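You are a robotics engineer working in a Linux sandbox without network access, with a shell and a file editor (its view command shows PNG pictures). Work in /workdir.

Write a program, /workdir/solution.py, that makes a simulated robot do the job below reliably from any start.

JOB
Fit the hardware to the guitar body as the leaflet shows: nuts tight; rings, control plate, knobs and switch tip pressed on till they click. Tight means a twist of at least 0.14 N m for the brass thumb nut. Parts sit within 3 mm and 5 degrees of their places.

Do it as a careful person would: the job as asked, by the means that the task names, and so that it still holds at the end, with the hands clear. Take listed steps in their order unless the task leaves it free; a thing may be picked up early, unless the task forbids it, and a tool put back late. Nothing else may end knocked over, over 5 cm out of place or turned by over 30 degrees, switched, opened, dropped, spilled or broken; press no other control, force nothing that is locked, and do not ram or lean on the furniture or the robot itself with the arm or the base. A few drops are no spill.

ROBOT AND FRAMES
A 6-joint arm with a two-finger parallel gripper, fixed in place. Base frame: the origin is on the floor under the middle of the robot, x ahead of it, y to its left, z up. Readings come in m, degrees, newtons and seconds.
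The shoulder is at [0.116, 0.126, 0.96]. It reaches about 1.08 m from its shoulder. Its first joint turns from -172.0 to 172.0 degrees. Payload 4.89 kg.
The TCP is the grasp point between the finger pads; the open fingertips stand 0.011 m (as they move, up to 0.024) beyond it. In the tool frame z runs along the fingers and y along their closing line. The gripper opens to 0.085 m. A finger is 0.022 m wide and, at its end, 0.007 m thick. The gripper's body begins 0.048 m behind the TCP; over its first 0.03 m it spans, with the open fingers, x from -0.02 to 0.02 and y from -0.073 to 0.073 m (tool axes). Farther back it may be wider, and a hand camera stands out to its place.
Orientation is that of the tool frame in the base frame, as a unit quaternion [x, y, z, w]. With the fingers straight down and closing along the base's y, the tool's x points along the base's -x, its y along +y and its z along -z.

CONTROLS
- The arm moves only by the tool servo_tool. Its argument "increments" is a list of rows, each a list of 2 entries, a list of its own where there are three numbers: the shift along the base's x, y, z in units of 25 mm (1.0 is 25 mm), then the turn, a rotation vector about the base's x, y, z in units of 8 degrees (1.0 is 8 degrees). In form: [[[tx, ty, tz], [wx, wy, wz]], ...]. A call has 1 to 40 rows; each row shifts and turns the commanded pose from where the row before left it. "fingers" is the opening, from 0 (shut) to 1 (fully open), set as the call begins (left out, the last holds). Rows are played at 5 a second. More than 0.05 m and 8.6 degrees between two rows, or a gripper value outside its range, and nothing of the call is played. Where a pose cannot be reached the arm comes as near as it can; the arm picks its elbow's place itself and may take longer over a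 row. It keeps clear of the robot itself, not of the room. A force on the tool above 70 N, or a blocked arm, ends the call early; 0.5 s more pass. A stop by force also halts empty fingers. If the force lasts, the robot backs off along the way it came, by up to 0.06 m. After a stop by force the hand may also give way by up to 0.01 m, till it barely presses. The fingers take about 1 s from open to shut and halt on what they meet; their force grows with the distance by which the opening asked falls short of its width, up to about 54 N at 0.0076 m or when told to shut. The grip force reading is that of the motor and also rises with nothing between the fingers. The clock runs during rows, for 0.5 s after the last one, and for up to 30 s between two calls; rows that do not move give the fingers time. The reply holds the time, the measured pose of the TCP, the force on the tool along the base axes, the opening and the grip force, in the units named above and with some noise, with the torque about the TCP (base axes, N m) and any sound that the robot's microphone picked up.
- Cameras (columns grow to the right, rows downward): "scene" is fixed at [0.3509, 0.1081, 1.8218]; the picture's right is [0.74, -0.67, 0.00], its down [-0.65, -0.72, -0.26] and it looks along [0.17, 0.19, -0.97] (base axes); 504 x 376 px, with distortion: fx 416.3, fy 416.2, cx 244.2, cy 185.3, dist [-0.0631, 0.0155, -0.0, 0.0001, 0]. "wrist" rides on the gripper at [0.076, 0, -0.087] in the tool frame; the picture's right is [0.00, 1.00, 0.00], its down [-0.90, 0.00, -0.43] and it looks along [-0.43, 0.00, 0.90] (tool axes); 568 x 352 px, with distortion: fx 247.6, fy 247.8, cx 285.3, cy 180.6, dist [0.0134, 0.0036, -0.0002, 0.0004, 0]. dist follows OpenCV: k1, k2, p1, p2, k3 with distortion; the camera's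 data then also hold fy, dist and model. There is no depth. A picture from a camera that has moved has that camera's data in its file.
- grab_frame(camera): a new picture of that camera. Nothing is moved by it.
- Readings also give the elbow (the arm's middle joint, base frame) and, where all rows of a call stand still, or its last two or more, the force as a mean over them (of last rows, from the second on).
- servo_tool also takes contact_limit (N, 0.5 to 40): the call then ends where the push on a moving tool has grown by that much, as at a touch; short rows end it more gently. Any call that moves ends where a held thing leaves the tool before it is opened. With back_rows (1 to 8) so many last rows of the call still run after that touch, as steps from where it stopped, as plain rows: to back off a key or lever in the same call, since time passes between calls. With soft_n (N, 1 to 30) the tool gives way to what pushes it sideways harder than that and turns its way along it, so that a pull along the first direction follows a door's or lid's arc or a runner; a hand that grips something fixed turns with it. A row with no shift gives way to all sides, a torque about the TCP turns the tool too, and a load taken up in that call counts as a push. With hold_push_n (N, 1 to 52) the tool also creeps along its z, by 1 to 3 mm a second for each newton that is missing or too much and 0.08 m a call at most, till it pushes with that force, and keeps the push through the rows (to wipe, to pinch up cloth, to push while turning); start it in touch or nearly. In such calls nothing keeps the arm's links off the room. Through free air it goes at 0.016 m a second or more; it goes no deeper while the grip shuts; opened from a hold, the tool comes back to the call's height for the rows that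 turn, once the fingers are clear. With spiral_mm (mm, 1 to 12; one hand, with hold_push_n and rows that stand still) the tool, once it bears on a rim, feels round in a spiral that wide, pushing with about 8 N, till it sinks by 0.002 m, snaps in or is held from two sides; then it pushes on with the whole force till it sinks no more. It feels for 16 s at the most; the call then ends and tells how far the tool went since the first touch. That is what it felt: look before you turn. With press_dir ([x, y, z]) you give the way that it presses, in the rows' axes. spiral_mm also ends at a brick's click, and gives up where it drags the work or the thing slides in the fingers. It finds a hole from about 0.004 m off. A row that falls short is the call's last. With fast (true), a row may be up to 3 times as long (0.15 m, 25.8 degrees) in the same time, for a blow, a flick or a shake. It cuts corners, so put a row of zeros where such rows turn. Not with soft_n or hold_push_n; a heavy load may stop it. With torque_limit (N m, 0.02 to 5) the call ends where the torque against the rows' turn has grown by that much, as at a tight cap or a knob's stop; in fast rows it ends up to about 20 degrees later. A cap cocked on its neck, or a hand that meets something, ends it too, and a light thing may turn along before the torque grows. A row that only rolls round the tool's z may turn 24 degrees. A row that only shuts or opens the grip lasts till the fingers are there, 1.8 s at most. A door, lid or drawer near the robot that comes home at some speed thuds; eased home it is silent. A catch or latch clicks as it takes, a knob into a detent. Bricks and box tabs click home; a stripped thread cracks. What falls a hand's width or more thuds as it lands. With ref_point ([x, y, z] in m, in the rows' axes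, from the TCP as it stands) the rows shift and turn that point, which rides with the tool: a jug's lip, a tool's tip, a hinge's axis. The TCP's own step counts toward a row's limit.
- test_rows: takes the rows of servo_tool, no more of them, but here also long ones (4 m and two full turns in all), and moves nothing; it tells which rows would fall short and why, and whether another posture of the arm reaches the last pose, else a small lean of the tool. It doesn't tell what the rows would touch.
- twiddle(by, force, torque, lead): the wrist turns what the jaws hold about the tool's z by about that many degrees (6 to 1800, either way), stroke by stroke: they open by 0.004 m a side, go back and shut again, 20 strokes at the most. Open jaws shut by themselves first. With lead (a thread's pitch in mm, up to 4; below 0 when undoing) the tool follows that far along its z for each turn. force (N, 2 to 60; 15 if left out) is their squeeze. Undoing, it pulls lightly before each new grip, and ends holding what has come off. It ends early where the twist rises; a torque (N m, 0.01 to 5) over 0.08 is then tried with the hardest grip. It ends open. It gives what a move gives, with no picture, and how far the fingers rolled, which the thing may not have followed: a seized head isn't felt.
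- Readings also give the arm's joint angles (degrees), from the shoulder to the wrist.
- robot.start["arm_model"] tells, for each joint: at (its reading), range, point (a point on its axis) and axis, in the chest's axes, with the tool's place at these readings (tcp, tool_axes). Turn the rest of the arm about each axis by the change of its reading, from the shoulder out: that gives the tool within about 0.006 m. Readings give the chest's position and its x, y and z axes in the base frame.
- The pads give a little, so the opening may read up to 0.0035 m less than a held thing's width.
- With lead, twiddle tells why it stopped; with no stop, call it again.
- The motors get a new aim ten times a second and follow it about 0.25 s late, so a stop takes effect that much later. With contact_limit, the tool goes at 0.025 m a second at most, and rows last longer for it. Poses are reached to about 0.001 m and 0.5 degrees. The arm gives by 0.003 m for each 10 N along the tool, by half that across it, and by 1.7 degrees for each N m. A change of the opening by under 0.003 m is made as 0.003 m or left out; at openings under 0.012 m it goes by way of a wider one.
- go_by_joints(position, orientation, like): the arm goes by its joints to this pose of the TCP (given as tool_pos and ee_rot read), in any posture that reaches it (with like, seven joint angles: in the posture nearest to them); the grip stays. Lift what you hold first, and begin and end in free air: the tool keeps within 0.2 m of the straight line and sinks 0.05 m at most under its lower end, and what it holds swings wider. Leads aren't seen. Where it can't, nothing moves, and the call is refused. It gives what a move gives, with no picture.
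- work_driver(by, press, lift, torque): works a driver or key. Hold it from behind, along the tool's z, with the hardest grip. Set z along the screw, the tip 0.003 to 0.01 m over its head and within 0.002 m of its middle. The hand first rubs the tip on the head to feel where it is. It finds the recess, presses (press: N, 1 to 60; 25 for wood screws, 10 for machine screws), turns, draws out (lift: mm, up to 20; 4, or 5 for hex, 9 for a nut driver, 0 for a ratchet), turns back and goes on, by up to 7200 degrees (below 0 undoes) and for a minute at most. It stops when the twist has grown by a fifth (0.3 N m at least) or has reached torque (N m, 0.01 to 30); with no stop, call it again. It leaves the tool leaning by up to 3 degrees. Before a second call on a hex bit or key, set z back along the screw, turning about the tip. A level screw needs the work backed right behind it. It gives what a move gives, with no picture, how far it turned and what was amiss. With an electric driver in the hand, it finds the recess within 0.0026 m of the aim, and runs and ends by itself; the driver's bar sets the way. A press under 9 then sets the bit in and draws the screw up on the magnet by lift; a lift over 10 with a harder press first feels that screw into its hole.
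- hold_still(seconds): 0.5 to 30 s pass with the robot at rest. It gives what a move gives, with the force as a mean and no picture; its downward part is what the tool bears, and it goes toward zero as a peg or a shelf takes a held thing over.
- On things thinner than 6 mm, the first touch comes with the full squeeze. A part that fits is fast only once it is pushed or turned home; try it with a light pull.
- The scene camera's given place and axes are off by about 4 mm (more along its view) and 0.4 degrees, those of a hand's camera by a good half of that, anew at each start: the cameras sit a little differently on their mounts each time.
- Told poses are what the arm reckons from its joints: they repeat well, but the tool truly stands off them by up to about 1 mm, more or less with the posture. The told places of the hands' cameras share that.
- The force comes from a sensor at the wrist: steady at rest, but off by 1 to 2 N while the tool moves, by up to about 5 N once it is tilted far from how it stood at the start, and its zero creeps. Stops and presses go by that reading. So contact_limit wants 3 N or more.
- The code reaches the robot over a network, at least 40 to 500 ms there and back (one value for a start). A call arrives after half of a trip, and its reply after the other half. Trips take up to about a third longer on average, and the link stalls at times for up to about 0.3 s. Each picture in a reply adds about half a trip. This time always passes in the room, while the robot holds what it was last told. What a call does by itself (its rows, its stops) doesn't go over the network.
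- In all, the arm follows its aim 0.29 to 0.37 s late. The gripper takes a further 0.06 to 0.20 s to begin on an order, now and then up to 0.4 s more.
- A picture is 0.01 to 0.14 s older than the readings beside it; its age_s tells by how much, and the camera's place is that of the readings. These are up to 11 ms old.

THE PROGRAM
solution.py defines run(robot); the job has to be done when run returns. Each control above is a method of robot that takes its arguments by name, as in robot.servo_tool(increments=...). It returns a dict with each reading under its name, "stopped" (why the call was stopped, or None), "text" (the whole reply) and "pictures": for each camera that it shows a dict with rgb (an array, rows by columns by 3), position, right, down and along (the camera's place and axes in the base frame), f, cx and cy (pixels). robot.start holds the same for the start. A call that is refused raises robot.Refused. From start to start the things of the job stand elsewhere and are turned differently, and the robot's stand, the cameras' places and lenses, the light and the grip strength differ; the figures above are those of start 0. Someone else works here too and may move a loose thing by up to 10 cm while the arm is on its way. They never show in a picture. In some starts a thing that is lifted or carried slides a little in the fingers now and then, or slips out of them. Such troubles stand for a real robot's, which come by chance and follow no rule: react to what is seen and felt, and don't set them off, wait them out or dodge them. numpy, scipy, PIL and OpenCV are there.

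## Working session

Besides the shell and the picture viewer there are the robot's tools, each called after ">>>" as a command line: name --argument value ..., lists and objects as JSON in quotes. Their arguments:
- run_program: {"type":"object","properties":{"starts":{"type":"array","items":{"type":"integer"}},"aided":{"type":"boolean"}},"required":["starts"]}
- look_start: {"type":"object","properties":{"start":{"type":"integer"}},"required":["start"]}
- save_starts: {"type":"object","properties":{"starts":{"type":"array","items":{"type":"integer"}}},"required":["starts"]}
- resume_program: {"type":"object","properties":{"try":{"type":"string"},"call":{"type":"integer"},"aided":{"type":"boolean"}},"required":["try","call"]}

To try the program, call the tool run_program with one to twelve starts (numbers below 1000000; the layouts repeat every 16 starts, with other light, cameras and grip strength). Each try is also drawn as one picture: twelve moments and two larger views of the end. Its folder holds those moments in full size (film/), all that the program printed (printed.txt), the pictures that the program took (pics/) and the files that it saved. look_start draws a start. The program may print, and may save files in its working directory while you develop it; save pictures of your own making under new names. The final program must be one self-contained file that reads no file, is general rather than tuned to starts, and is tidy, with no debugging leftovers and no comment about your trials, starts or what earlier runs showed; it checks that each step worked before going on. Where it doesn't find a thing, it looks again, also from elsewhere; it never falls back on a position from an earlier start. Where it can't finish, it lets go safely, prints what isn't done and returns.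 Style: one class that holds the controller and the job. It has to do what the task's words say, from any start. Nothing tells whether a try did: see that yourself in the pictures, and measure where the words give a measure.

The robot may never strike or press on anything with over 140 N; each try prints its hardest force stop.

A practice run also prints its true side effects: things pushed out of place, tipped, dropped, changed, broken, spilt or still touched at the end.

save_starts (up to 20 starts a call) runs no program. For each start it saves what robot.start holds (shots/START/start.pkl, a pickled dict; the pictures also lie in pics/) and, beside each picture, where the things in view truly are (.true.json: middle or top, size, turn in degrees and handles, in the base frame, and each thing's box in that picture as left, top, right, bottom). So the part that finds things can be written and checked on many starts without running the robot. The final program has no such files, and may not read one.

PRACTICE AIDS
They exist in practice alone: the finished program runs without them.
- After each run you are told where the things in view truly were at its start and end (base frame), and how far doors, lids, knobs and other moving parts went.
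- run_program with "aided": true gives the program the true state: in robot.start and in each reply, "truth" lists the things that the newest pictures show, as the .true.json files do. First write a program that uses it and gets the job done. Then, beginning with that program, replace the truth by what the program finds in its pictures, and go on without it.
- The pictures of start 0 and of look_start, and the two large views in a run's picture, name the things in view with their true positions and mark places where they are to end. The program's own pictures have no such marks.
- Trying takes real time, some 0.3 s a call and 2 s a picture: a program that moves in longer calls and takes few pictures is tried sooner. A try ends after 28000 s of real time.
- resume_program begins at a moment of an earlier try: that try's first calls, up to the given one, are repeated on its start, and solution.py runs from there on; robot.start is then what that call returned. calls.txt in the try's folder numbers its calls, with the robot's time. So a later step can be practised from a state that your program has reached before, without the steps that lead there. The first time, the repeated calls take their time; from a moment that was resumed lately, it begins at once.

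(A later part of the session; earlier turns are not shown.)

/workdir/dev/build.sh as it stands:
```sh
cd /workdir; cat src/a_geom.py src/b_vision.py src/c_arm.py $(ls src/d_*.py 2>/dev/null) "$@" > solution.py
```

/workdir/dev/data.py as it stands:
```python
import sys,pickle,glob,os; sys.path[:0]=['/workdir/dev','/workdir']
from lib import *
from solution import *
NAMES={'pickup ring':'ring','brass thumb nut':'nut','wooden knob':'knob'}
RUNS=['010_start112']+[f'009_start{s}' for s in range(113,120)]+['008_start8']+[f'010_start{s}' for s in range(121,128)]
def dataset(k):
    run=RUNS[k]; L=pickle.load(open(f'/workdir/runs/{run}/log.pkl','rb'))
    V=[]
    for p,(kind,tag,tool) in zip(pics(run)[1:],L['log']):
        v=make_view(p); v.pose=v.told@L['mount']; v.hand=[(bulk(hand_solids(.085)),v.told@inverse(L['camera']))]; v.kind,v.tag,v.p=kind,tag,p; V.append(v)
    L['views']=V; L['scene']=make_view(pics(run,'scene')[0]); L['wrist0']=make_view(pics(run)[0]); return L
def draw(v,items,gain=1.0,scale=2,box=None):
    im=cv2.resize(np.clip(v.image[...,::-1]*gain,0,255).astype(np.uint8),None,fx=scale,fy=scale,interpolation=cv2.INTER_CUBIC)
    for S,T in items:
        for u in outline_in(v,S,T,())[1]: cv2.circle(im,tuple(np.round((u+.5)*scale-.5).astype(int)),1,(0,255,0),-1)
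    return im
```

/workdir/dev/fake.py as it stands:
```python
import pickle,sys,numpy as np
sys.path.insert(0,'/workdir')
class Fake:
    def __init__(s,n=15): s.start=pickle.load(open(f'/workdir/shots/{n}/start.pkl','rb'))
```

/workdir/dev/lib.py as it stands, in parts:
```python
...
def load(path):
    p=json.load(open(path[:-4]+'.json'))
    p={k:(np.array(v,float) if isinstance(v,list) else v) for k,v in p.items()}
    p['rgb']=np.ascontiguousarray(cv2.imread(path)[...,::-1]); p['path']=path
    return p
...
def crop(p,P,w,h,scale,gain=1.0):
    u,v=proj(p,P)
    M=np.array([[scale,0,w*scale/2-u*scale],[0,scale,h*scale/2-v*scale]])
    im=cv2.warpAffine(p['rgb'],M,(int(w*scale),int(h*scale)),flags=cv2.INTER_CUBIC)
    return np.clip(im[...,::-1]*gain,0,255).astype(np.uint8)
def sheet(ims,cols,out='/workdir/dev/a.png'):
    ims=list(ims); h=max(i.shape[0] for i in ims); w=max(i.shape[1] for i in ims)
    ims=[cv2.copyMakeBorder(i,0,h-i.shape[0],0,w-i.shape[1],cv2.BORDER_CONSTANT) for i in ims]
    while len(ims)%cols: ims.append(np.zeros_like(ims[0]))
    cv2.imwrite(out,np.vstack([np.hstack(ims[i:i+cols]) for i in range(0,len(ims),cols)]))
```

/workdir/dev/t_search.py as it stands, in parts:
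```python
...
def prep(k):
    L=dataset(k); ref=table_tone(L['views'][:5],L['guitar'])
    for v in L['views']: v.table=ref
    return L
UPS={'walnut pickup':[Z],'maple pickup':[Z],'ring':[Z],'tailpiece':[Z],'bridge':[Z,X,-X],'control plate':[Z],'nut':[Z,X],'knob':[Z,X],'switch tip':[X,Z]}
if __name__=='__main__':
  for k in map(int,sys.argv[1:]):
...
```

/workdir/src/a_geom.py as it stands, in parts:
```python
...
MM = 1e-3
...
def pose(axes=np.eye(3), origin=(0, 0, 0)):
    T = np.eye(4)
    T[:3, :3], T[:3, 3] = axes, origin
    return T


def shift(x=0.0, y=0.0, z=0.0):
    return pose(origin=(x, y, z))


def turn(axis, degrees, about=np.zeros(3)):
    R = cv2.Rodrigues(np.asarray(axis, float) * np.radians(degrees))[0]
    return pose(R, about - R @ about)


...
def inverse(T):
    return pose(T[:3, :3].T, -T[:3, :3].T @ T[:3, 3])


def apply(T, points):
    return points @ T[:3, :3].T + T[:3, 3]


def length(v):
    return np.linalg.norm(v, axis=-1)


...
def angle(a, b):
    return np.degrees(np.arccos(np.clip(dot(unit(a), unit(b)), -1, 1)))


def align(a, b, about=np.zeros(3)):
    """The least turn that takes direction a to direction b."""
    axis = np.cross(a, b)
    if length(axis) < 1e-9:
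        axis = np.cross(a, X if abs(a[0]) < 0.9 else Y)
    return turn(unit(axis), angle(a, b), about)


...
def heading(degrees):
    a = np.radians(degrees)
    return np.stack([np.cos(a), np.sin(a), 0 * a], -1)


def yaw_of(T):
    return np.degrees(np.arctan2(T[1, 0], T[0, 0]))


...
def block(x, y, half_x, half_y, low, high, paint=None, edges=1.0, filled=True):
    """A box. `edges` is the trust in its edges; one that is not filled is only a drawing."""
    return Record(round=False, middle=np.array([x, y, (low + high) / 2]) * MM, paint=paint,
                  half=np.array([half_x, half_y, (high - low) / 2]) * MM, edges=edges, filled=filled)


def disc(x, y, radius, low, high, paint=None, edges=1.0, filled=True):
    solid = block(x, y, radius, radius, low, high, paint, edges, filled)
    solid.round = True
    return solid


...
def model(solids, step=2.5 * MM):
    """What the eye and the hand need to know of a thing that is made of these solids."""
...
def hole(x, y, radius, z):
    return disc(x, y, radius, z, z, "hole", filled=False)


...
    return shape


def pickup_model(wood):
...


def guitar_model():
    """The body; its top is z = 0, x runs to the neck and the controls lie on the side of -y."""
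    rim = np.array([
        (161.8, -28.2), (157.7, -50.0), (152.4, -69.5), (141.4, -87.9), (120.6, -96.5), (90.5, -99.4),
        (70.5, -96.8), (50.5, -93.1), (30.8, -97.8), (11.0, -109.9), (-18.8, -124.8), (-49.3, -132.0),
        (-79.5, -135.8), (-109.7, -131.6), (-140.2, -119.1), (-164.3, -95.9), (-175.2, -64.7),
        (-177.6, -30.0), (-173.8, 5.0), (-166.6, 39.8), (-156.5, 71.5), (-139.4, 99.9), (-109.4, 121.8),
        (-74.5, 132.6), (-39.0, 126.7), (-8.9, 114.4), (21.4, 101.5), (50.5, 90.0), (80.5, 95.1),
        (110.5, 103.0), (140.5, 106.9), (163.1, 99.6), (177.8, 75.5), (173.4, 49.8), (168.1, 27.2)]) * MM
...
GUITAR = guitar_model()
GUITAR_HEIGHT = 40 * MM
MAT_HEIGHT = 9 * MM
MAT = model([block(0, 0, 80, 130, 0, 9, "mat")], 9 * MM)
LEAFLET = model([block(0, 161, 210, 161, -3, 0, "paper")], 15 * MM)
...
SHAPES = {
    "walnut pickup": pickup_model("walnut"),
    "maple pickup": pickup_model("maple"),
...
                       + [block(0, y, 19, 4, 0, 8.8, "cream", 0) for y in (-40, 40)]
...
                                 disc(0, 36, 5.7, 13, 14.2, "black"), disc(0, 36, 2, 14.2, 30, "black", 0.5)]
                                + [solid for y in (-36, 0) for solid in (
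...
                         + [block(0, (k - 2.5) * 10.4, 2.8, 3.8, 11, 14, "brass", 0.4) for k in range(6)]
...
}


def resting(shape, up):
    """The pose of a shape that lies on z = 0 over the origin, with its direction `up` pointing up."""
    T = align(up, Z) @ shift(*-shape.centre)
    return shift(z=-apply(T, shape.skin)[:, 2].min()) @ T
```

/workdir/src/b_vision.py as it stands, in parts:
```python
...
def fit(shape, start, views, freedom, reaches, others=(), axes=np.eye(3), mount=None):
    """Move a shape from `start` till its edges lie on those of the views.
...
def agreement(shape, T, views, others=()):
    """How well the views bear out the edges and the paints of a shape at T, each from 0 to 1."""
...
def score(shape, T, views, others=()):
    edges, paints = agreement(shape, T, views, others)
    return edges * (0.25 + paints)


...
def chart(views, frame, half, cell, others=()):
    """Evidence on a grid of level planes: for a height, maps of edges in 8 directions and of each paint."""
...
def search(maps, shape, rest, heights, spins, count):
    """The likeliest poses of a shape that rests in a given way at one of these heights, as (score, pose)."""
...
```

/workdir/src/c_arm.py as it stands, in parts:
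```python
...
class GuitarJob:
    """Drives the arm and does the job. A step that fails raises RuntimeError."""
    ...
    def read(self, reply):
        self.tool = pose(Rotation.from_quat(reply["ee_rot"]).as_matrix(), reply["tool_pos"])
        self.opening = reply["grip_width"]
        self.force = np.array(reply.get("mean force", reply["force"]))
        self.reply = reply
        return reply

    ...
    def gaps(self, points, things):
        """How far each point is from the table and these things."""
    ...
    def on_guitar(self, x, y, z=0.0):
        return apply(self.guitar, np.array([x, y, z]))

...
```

```bash
cd /workdir
python3 - <<'E'
s=open('src/a_geom.py').read()
a=s.index('def pickup_model'); b=s.index('def guitar_model')
s=s[:a]+'''def part_model(solids, rests, spins, step=2.5 * MM):
    """A part: `rests` are its directions that can point up, `spins` its turns about z that change nothing."""
    shape = model(solids, step)
    shape.rests, shape.spins, shape.is_round = np.array(rests), spins, len(spins) > 2
    return shape


def pickup_model(wood):
    return part_model([block(0, 0, 18, 35, 0, 24, wood, 0.7), block(0, 0, 17, 34, 24, 25.5, wood, 0)]
                      + [block(x, 0, 1.5, 28, 25.8, 25.8, "steel", filled=False) for x in (-8, 8)],
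                      (Z, X, Y, -Z), HALF_TURNS)


'''+s[b:]
a=s.index('SHAPES = {'); b=s.index('def resting')
s=s[:a]+'''HALF_TURNS, ANY_TURN = (0, 180), range(0, 360, 15)
SHAPES = {
    "walnut pickup": pickup_model("walnut"),
    "maple pickup": pickup_model("maple"),
    "ring": part_model([block(x, 0, 2.5, 44, 0, 8.8, "cream", 0) for x in (-21.5, 21.5)]
                       + [block(0, y, 19, 4, 0, 8.8, "cream", 0) for y in (-40, 40)]
                       + [block(0, 0, 24, 44, 0, 8.8, filled=False), block(0, 0, 19, 36, 0, 8.8, filled=False)],
                       (Z,), HALF_TURNS),
    "control plate": part_model([block(0, 0, 14.8, 54, 11, 13, "steel"), block(0, 0, 10, 46, 0, 11, edges=0),
                                 disc(0, 36, 5.7, 13, 14.2, "black"), disc(0, 36, 2, 14.2, 30, "black", 0.5)]
                                + [solid for y in (-36, 0) for solid in (
                                    disc(0, y, 5.5, 13, 15, edges=0), disc(0, y, 3, 15, 28, edges=0.3))],
                                (Z,), (0,)),
    "tailpiece": part_model([block(0, 0, 8.9, 51.9, 0, 12, "black")]
                            + [hole(0, y, 3.55, z) for y in (-41, 41) for z in (0, 12)], (Z, X, Y), HALF_TURNS),
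    "bridge": part_model([block(0, 0, 7, 43.8, 0, 11, "steel")]
                         + [block(0, (k - 2.5) * 10.4, 2.8, 3.8, 11, 14, "brass", 0.4) for k in range(6)]
                         + [hole(0, y, 2.95, z) for y in (-37, 37) for z in (0, 11)], (Z, X, Y, -Z), HALF_TURNS),
    "nut": part_model([disc(0, 0, 9.8, 0, 13, "brass"), hole(0, 0, 3.1, 0), hole(0, 0, 3.1, 13)],
                      (Z, X), ANY_TURN, 2 * MM),
    "knob": part_model([disc(0, 0, 9.5, 0, 16, "walnut"), disc(0, 0, 9, 16, 16, "maple", 0, False),
                        hole(0, 0, 3.4, 0)], (Z, X, -Z), ANY_TURN, 2 * MM),
    "switch tip": part_model([disc(0, 0, 6, 0, 16.5, "cream"), disc(0, 0, 4.5, 16.5, 19, "cream", 0.5),
                              hole(0, 0, 2.4, 0)], (Z, X, -Z), ANY_TURN, 1.5 * MM),
}


'''+s[b:]
open('src/a_geom.py','w').write(s)
E
cat > src/d_find.py <<'E'

    # ---- finding the parts

    def settle(self, shape, guess, views, things, propped=True):
        """The best (score, pose) of a part near a guess: level on what is under it, or propped on an edge."""
        centre = apply(guess, shape.centre)
        axes = np.vstack([guess[:3, :3].T, -guess[:3, :3].T])
        level = align(axes[np.argmax(axes[:, 2])], Z, centre) @ guess
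        if shape.is_round and abs(guess[2, 2]) < 0.7:
            level = align(guess[:3, 2], guess[:3, 2] * [1, 1, 0], centre) @ guess
        lowest = apply(level, shape.skin)[:, 2].min() - self.table
        starts = [(shift(z=height - lowest) @ level, (4, 4, 0.5, 0.1, 0.1, 6), 0.0)
                  for height in (0, MAT_HEIGHT, GUITAR_HEIGHT) if abs(height - lowest) < 0.015]
        if propped:
            floor = 0 if lowest < 0.03 else GUITAR_HEIGHT
            for side in heading(np.arange(4) * 90 + np.degrees(np.arctan2(*axes[np.argmin(abs(axes[:, 2]))][1::-1]))):
                slope = np.degrees(np.arctan2(MAT_HEIGHT, 0.8 * np.ptp(apply(level, shape.skin) @ side)))
                T = turn(np.cross(side, Z), min(slope, 25), centre) @ level
                T[2, 3] += self.table + floor - apply(T, shape.skin)[:, 2].min()
                starts.append((T, (4, 4, 3, 10, 10, 6), 0.03))
        best = (0.0, guess)
        for start, freedom, doubt in starts:
            T = fit(shape, start, views, freedom, (4, 3, 2, 1.5, 1.2), things)
            if doubt and np.sort(abs(T[2, :3]))[0 if shape.is_round else 1] < 0.04 and abs(T[2, 2]) > 0.997:
                continue
            contact = abs(self.gaps(apply(T, shape.skin), things).min())
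            value = score(shape, T, views, things) - doubt - 60 * max(contact - 1.5 * MM, 0)
            best = max(best, (value, T), key=lambda trial: trial[0])
        return best

    def spot(self, parts, views, middle, half):
        """Look for these parts in the views, within a rectangle of the table that is square to the guitar."""
        frame = pose(self.guitar[:3, :3], [*middle[:2], self.table])
        maps = chart(views, frame, half, 1.5 * MM, [(GUITAR, self.guitar)])
        heights = [0, MAT_HEIGHT] + [GUITAR_HEIGHT] * (abs(apply(inverse(self.guitar), middle)[0]) < 0.25)
        for name, shape in SHAPES.items():
            wanted = [part for part in parts if part.name == name]
            if not wanted:
                continue
            things, found = self.things(), []
            for up in shape.rests:
                spins = np.arange(0, 180 if up[2] and len(shape.spins) == 2 else 360, min(15, 0.17 / shape.radius))
                for _, T in search(maps, shape, resting(shape, up), heights,
                                   [0] if shape.is_round and up[2] else spins, 5):
                    if self.gaps(apply(T, shape.centre[None]), things)[0] > 2 * MM:
                        found.append(self.settle(shape, T, views, things, propped=False))
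            found = sorted(found, key=lambda trial: -trial[0])[:3 + 2 * len(wanted)]
            found = sorted((self.settle(shape, T, views, things) for _, T in found), key=lambda trial: -trial[0])
            self.ranking = getattr(self, "ranking", {}); self.ranking[name] = found
            for value, T in found:
                if wanted and value > 0.2 and self.gaps(apply(T, shape.centre[None]), self.things())[0] > 2 * MM:
                    wanted.pop().pose = T
E
bash dev/build.sh; cat > dev/t_spot.py <<'E'
from t_search import *
from fake import Fake
def mkjob(L):
    job=GuitarJob(Fake()); job.guitar=L['guitar']; job.table=job.guitar[2,3]-.04
    job.parts=[Record(name=n,shape=SHAPES[n],pose=None) for n in ['walnut pickup','maple pickup','ring','ring','tailpiece','bridge','nut','nut','control plate','knob','knob','switch tip']]
    return job
def mats(job,L):
    g=job.guitar
    for x in (.32,-.31):
        V=[v for v in L['views'] if v.kind=='survey' and v.tag==x]
        maps=chart(V,g@shift(x,0,-.04),(.25,.28),.003,[(GUITAR,g)])
        C=search(maps,MAT,np.eye(4),[0],range(-45,46,2),2)
        T=fit(MAT,C[0][1],V,(4,4,.5,.05,.05,2),(3,2,1.5,1.2),[(GUITAR,g)]); job.fixtures.append((MAT,T))
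        tr=[t for t in L['truth'] if t['name'].endswith('board') and length(T[:2,3]-t['centre'][:2])<.1]
        print(' mat',[round(float(c[0]),2) for c in C],np.round(agreement(MAT,T,V),2),[(np.round((T[:2,3]-t['centre'][:2])*1000,1),round(yaw_of(T)-t['yaw'],1)) for t in tr])
def report(job,L,n):
    S=SHAPES[n]; tr=[t for t in L['truth'] if NAMES.get(t['name'],t['name'])==n]; out=[]
    for s,T in job.ranking[n][:len(tr)+3]:
        d=min(length(apply(T,S.centre)-t['centre']) for t in tr)*1000
        out.append('%s%.2f/%d'%('*' if d<7 else '',s,angle(T[:3,2],Z)))
    ok=all(p.pose is not None and min(length(apply(p.pose,S.centre)-t['centre']) for t in tr)<.006 for p in job.parts if p.name==n)
    return '%s %s %s %s'%('' if ok else 'BAD',n[:6],[t['tilt'] for t in tr],' '.join(out))
if __name__=='__main__':
  for k in map(int,sys.argv[1:]):
    L=prep(k); job=mkjob(L); t0=time.time(); mats(job,L)
    for x,names in ((.32,list(SHAPES)[:3]),(-.31,list(SHAPES)[3:])):
        V=[v for v in L['views'] if v.kind=='survey' and v.tag==x]
        job.spot([p for p in job.parts if p.name in names],V,job.on_guitar(x*1.1,.03),(.2,.27))
    print(k,'t %.0f'%(time.time()-t0),' |'.join(report(job,L,n) for n in SHAPES),flush=True)
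    pickle.dump((job.fixtures,[(p.name,p.pose) for p in job.parts]),open(f'/workdir/dev/spot{k}.pkl','wb'))
E
cd dev; export OMP_NUM_THREADS=1 OPENBLAS_NUM_THREADS=1; python3 t_spot.py 4 5 > o1.txt 2>&1 & python3 t_spot.py 8 6 > o2.txt 2>&1; wait; cat o1.txt o2.txt
```

```text
 mat [0.53, 0.37] [0.54 0.66] []
 mat [0.56, 0.44] [0.59 0.67] [(array([-0.5,  1. ]), np.float64(-0.1))]
Traceback (most recent call last):
  File "/workdir/dev/t_spot.py", line 28, in <module>
    job.spot([p for p in job.parts if p.name in names],V,job.on_guitar(x*1.1,.03),(.2,.27))
    ~~~~~~~~^^^^^^^^^^^^^^^^^^^^^^^^^^^^^^^^^^^^^^^^^^^^^^^^^^^^^^^^^^^^^^^^^^^^^^^^^^^^^^^
  File "/workdir/solution.py", line 813, in spot
    heights = [0, MAT_HEIGHT] + [GUITAR_HEIGHT] * (abs(apply(inverse(self.guitar), middle)[0]) < 0.25)
                                ~~~~~~~~~~~~~~~~^~~~~~~~~~~~~~~~~~~~~~~~~~~~~~~~~~~~~~~~~~~~~~~~~~~~~~
TypeError: can't multiply sequence by non-int of type 'numpy.bool'
 mat [0.57, 0.48] [0.6 0.6] []
 mat [0.61, 0.44] [0.56 0.68] []
Traceback (most recent call last):
  File "/workdir/dev/t_spot.py", line 28, in <module>
    job.spot([p for p in job.parts if p.name in names],V,job.on_guitar(x*1.1,.03),(.2,.27))
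    ~~~~~~~~^^^^^^^^^^^^^^^^^^^^^^^^^^^^^^^^^^^^^^^^^^^^^^^^^^^^^^^^^^^^^^^^^^^^^^^^^^^^^^^
  File "/workdir/solution.py", line 813, in spot
    heights = [0, MAT_HEIGHT] + [GUITAR_HEIGHT] * (abs(apply(inverse(self.guitar), middle)[0]) < 0.25)
                                ~~~~~~~~~~~~~~~~^~~~~~~~~~~~~~~~~~~~~~~~~~~~~~~~~~~~~~~~~~~~~~~~~~~~~~
TypeError: can't multiply sequence by non-int of type 'numpy.bool'
```

```bash
cd /workdir; sed -i 's/heights = \[0, MAT_HEIGHT\] + .*/heights = (0, MAT_HEIGHT, GUITAR_HEIGHT)[:2 + int(GUITAR.outline(apply(inverse(self.guitar), middle[None]))[0] < 0.08)]/' src/d_find.py; bash dev/build.sh; cd dev; export OMP_NUM_THREADS=1 OPENBLAS_NUM_THREADS=1; timeout 280 python3 t_spot.py 4 5 > o1.txt 2>&1 & timeout 280 python3 t_spot.py 8 6 > o2.txt 2>&1; wait; grep -v "^ mat" o1.txt o2.txt -h
```

```text
4 t 46  walnut [11] *0.71/11 *0.51/9 *0.36/179 0.27/0 | maple  [0] *0.60/179 *0.57/0 0.46/90 0.27/162 | ring [0, 0] *0.77/0 *0.77/0 0.12/0 0.00/0 0.00/0 | contro [0] *0.66/0 0.39/0 0.36/0 0.36/0 | tailpi [0] *0.69/0 0.41/0 0.20/40 0.19/40 |BAD bridge [16] 0.46/95 *0.44/163 *0.42/16 0.24/0 | nut [90, 0] *0.60/6 *0.29/90 *0.24/24 0.17/90 0.16/89 | knob [0, 90] *0.54/7 *0.50/90 0.28/109 *0.26/179 0.18/89 | switch [90] *0.53/93 0.43/33 0.17/89 0.17/179
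5 t 40  walnut [11] *0.57/13 *0.32/168 0.32/0 0.24/179 | maple  [0] *0.58/179 *0.57/0 *0.30/90 0.26/162 | ring [0, 0] *0.77/0 *0.73/0 0.17/0 0.11/0 | contro [0] *0.74/0 0.45/0 0.41/0 0.40/0 | tailpi [0] *0.68/0 0.20/0 0.20/29 0.09/90 | bridge [0] *0.57/0 *0.35/172 0.27/0 0.00/90 | nut [0, 0] *0.54/0 *0.38/12 *0.28/109 0.18/65 0.16/0 | knob [90, 0] *0.56/0 *0.45/90 *0.26/179 0.24/89 *0.24/179 | switch [90] *0.42/89 0.18/41 *0.17/163 0.13/0
8 t 40  walnut [11] *0.63/11 *0.32/168 *0.32/168 0.26/0 | maple  [0] *0.56/179 *0.52/0 *0.45/90 0.26/90 | ring [0, 0] *0.91/0 *0.90/0 0.31/0 0.27/0 0.26/0 | contro [0] *0.66/0 0.44/0 0.35/0 0.34/0 | tailpi [0] *0.28/90 0.26/89 0.16/90 0.15/89 | bridge [90] *0.49/109 0.39/161 0.39/160 0.25/12 | nut [0, 0] *0.49/0 *0.44/0 0.31/90 *0.21/90 0.12/0 |BAD knob [0, 0] *0.41/0 0.38/69 *0.38/0 0.36/110 0.34/110 | switch [90] *0.52/89 0.15/68 0.14/57 0.10/68
6 t 40  walnut [0] *0.69/0 0.34/0 0.30/179 0.24/90 | maple  [0] *0.59/0 *0.56/179 0.30/80 0.20/0 | ring [0, 0] *0.93/0 *0.92/0 0.22/0 0.22/0 0.14/0 | contro [0] *0.60/0 0.36/0 0.35/0 0.27/0 | tailpi [0] *0.59/0 0.33/0 0.18/0 0.16/89 |BAD bridge [90] 0.49/107 *0.32/179 *0.20/0 0.09/90 |BAD nut [0, 0] *0.50/0 *0.21/92 0.20/73 0.20/71 0.15/0 | knob [0, 0] *0.45/0 *0.43/0 0.30/99 0.24/105 *0.16/163 | switch [90] *0.59/90 0.39/89 0.29/179
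```

```bash
cd /workdir/dev; cat > t_show.py <<'E'
from t_spot import *
ims=[]
for k in map(int,sys.argv[1:]):
    L=prep(k); F,P=pickle.load(open(f'spot{k}.pkl','rb'))
    for v in [v for v in L['views'] if v.kind=='survey'][3:]:
        ims.append(draw(v,F+[(SHAPES[n],T) for n,T in P if T is not None],scale=1))
sheet(ims,3)
E
python3 t_show.py 4 6 8
```

```text
(no output)
```

View /workdir/dev/a.png

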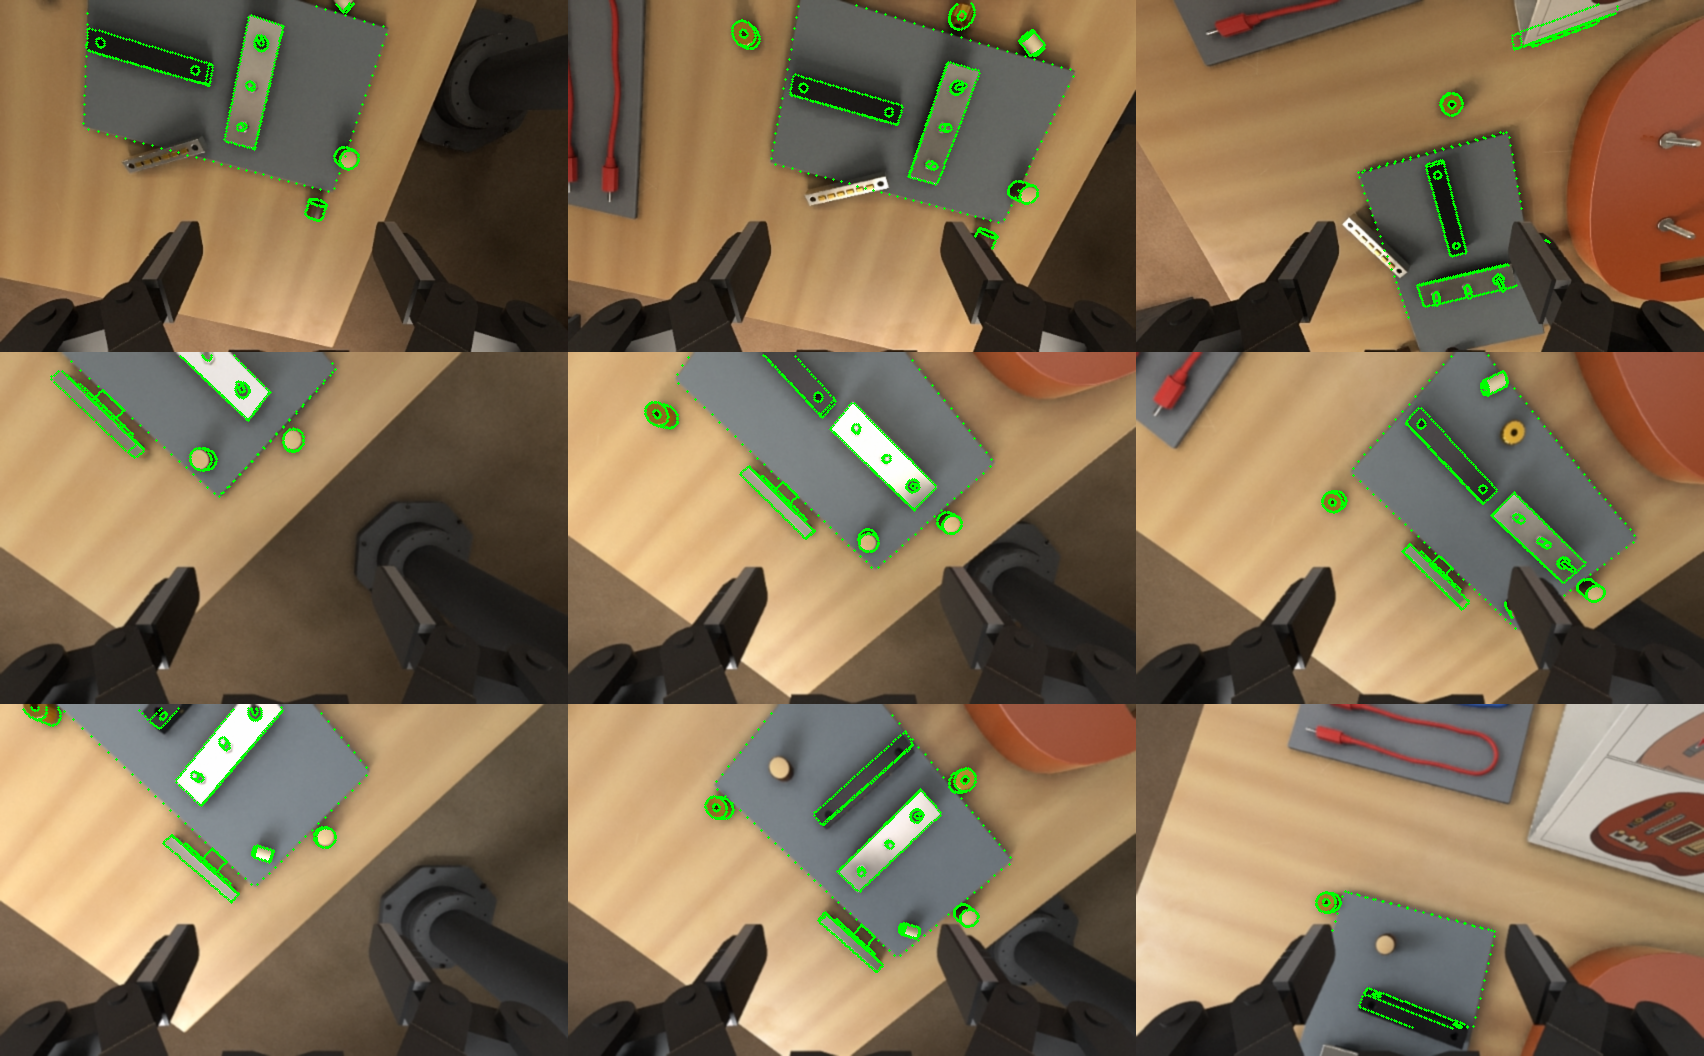

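```bash
cd /workdir/dev; python3 - <<'E'
from t_spot import *
ims=[]
for k,n,i in ((6,'bridge',0),(8,'bridge',0),(4,'bridge',0),(5,'bridge',0),(4,'nut',0),(10,'nut',1),(9,'nut',1),(14,'knob',1),(5,'knob',0),(4,'knob',1),(0,'switch tip',0),(1,'switch tip',0),(7,'switch tip',0),(9,'switch tip',0),(15,'switch tip',0)):
    L=dataset(k); t=[t for t in L['truth'] if NAMES.get(t['name'],t['name'])==n][i]
    for v in L['views']:
        if v.kind=='part' and v.tag['centre']==t['centre']:
            w=160 if n=='bridge' else 64
            v.p['position']=v.pose[:3,3]; ims.append(crop(v.p,t['centre'],w,w,256/w,1.15))
sheet(ims,6)
E
```

```text
(no output)
```

View /workdir/dev/a.png

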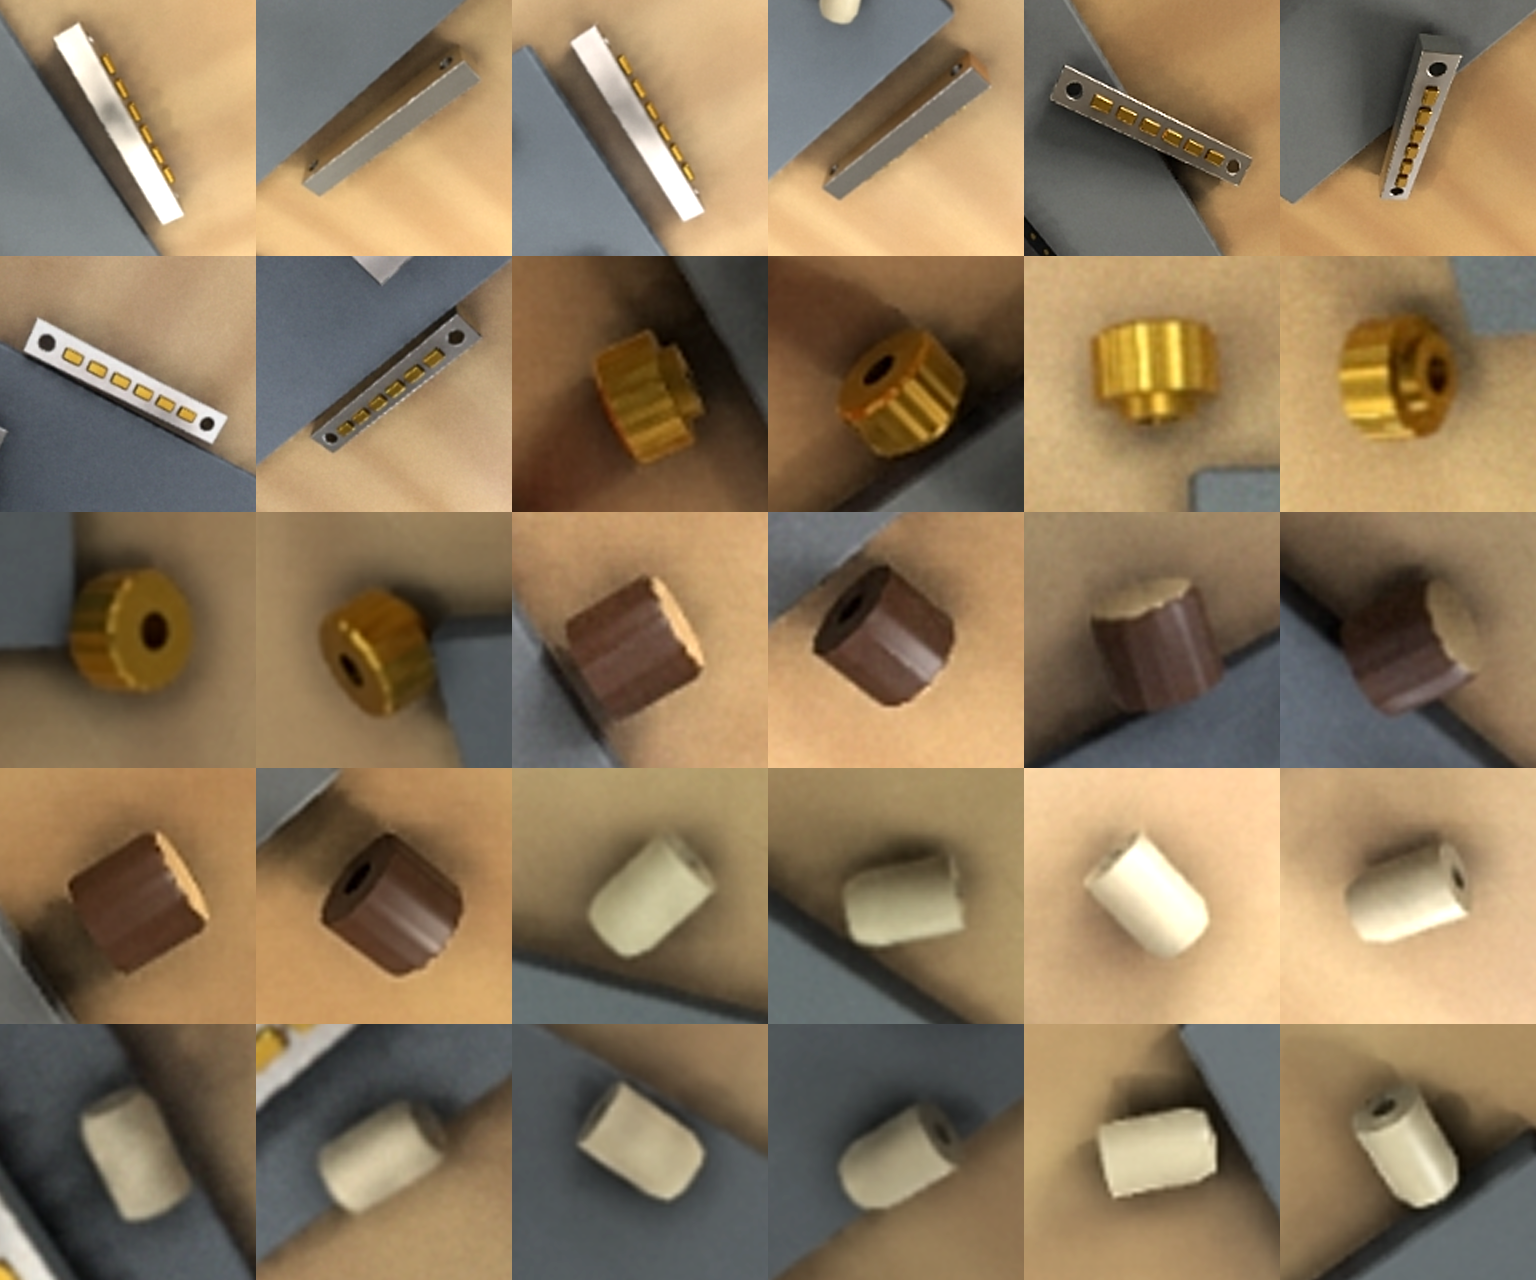

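```bash
cd /workdir/dev; cat > fitsmall.py <<'E'
from t_spot import *
name=sys.argv[1]
def make(p):
    if name=='nut': return part_model([disc(0,0,p[1],0,p[2],'brass'),disc(0,0,p[0],p[2],p[4],'brass'),hole(0,0,p[3],0),hole(0,0,p[3],p[4])],(Z,X),ANY_TURN,1.2*MM)
    if name=='knob': return part_model([disc(0,0,p[0],0,p[2],'walnut'),hole(0,0,p[1],0)],(Z,X),ANY_TURN,1.2*MM)
    return part_model([disc(0,0,p[0],0,p[2],'cream'),disc(0,0,p[1],p[2],p[4],'cream',.5),hole(0,0,p[3],0)],(Z,X),ANY_TURN,1.0*MM)
p={'nut':[9.8,5.5,4,3.1,13],'knob':[9.4,3.4,16],'switch tip':[5.9,4,15.5,2.2,19]}[name]
cases=[]
for k in {'nut':(4,10,2,13,15),'knob':(4,5,14,2,13),'switch tip':(1,2,4,7,8,9,10,12,15)}[name]:
    L=prep(k)
    for t in L['truth']:
        if NAMES.get(t['name'],t['name'])!=name: continue
        V=[v for v in L['views'] if v.kind=='part' and v.tag['centre']==t['centre']]; S=make(p); best=(0,None)
        for spin in (range(0,360,20) if t['tilt']>45 else [0]):
            T=shift(*t['centre'][:2],t['foot_top_z'][0]-.74+L['guitar'][2,3]-.04)@turn(Z,spin)@resting(S,X if t['tilt']>45 else Z)
            T=fit(S,T,V,(3,3,.7,.2,.2,10),(4,3,2,1.5,1.2)); s=score(S,T,V)
            if s>best[0]: best=(s,T)
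        print(k,t['tilt'],round(best[0],2),np.round(agreement(S,best[1],V),2),np.round((apply(best[1],S.centre)-t['centre'])*1000,1))
        if best[0]>.3: cases.append([best[1],V,3 if t['tilt']>45 else 1])
def total(p):
    S=make(p); return np.average([agreement(S,fit(S,T,V,(1,1,.5,.2,.2,3),(1.5,1.2)),V)[0] for T,V,w in cases],weights=[c[2] for c in cases])
for j in range(len(p)):
    r={}
    for d in (-1,-.6,-.3,0,.3,.6,1):
        q=list(p); q[j]+=d; r[round(q[j],2)]=round(float(total(q)),3)
    p[j]=max(r,key=r.get); print(j,r)
print(name,p)
E
export OMP_NUM_THREADS=1 OPENBLAS_NUM_THREADS=1; (python3 fitsmall.py nut; python3 fitsmall.py knob) > o1.txt 2>&1 & python3 fitsmall.py "switch tip" > o2.txt 2>&1; wait; cat o1.txt o2.txt
```

```text
4 90 0.32 [0.51 0.38] [-0.5  1.2 -0.4]
4 0 0.43 [0.66 0.41] [0.2 1.1 1. ]
10 0 0.48 [0.57 0.59] [ 0.3  0.3 -0.7]
10 90 0.29 [0.4  0.47] [ 0.7  1.  -2.9]
2 0 0.6 [0.61 0.73] [ 1.2  0.2 -0.2]
2 0 0.4 [0.55 0.48] [ 1.5  1.7 -0.2]
13 0 0.5 [0.56 0.64] [ 0.3 -0.6  0.6]
13 0 0.47 [0.55 0.62] [ 0.6 -0.9  1. ]
15 0 0.58 [0.63 0.67] [ 0.2  0.5 -0.3]
15 0 0.52 [0.57 0.67] [-0.1  0.7 -0.5]
0 {8.8: 0.566, 9.2: 0.596, 9.5: 0.605, 9.8: 0.577, 10.1: 0.516, 10.4: 0.46, 10.8: 0.376}
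1 {4.5: 0.599, 4.9: 0.6, 5.2: 0.601, 5.5: 0.605, 5.8: 0.604, 6.1: 0.604, 6.5: 0.602}
2 {3: 0.628, 3.4: 0.622, 3.7: 0.613, 4: 0.605, 4.3: 0.587, 4.6: 0.572, 5: 0.556}
3 {2.1: 0.569, 2.5: 0.594, 2.8: 0.619, 3.1: 0.628, 3.4: 0.612, 3.7: 0.579, 4.1: 0.535}
4 {12: 0.582, 12.4: 0.606, 12.7: 0.617, 13: 0.628, 13.3: 0.631, 13.6: 0.624, 14: 0.606}
nut [9.5, 5.5, 3, 3.1, 13.3]
4 0 0.19 [0.5  0.13] [-0.6  1.3 -0.3]
4 90 0.55 [0.72 0.51] [-0.3  1.2 -0.2]
5 90 0.34 [0.44 0.52] [ 0.8  0.3 -3.2]
5 0 0.19 [0.45 0.18] [-0.3  0.8 -0.5]
14 0 0.21 [0.49 0.17] [ 0.8  0.5 -0.7]
14 90 0.58 [0.72 0.56] [ 1.6  0.4 -1.4]
2 0 0.22 [0.51 0.18] [ 0.8  1.8 -0.6]
2 0 0.22 [0.52 0.17] [ 0.5  1.4 -0.3]
13 0 0.22 [0.51 0.18] [ 0.8  0.  -0.9]
13 0 0.21 [0.48 0.18] [ 0.8  0.5 -0.3]
0 {8.4: 0.528, 8.8: 0.585, 9.1: 0.622, 9.4: 0.632, 9.7: 0.605, 10.0: 0.548, 10.4: 0.507}
1 {2.4: 0.63, 2.8: 0.635, 3.1: 0.635, 3.4: 0.632, 3.7: 0.626, 4.0: 0.621, 4.4: 0.609}
2 {15: 0.555, 15.4: 0.607, 15.7: 0.631, 16: 0.635, 16.3: 0.619, 16.6: 0.588, 17: 0.518}
knob [9.4, 2.8, 16]
1 90 0.32 [0.4  0.55] [ 0.5  0.2 -1.4]
2 90 0.5 [0.49 0.75] [ 0.5  0.  -0.1]
4 90 0.33 [0.45 0.49] [-0.8  1.7 -0.7]
7 90 0.45 [0.5  0.66] [-0.1  1.2 -1.1]
8 90 0.46 [0.53 0.61] [-1.2  1.8 -0.1]
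9 90 0.49 [0.5  0.75] [-0.9  1.7 -0.6]
10 90 0.49 [0.52 0.69] [ 0.4  0.1 -1. ]
12 90 0.31 [0.38 0.59] [-0.6  1.4 -2. ]
15 90 0.58 [0.55 0.8 ] [ 0.9  0.9 -2.4]
0 {4.9: 0.371, 5.3: 0.408, 5.6: 0.431, 5.9: 0.484, 6.2: 0.52, 6.5: 0.491, 6.9: 0.404}
1 {3: 0.517, 3.4: 0.519, 3.7: 0.52, 4: 0.52, 4.3: 0.519, 4.6: 0.511, 5: 0.494}
2 {14.5: 0.496, 14.9: 0.511, 15.2: 0.515, 15.5: 0.52, 15.8: 0.524, 16.1: 0.528, 16.5: 0.547}
3 {1.2: 0.543, 1.6: 0.547, 1.9: 0.55, 2.2: 0.547, 2.5: 0.542, 2.8: 0.536, 3.2: 0.529}
4 {18: 0.557, 18.4: 0.562, 18.7: 0.559, 19: 0.55, 19.3: 0.532, 19.6: 0.518, 20: 0.514}
switch tip [6.2, 3.7, 16.5, 1.9, 18.4]
```

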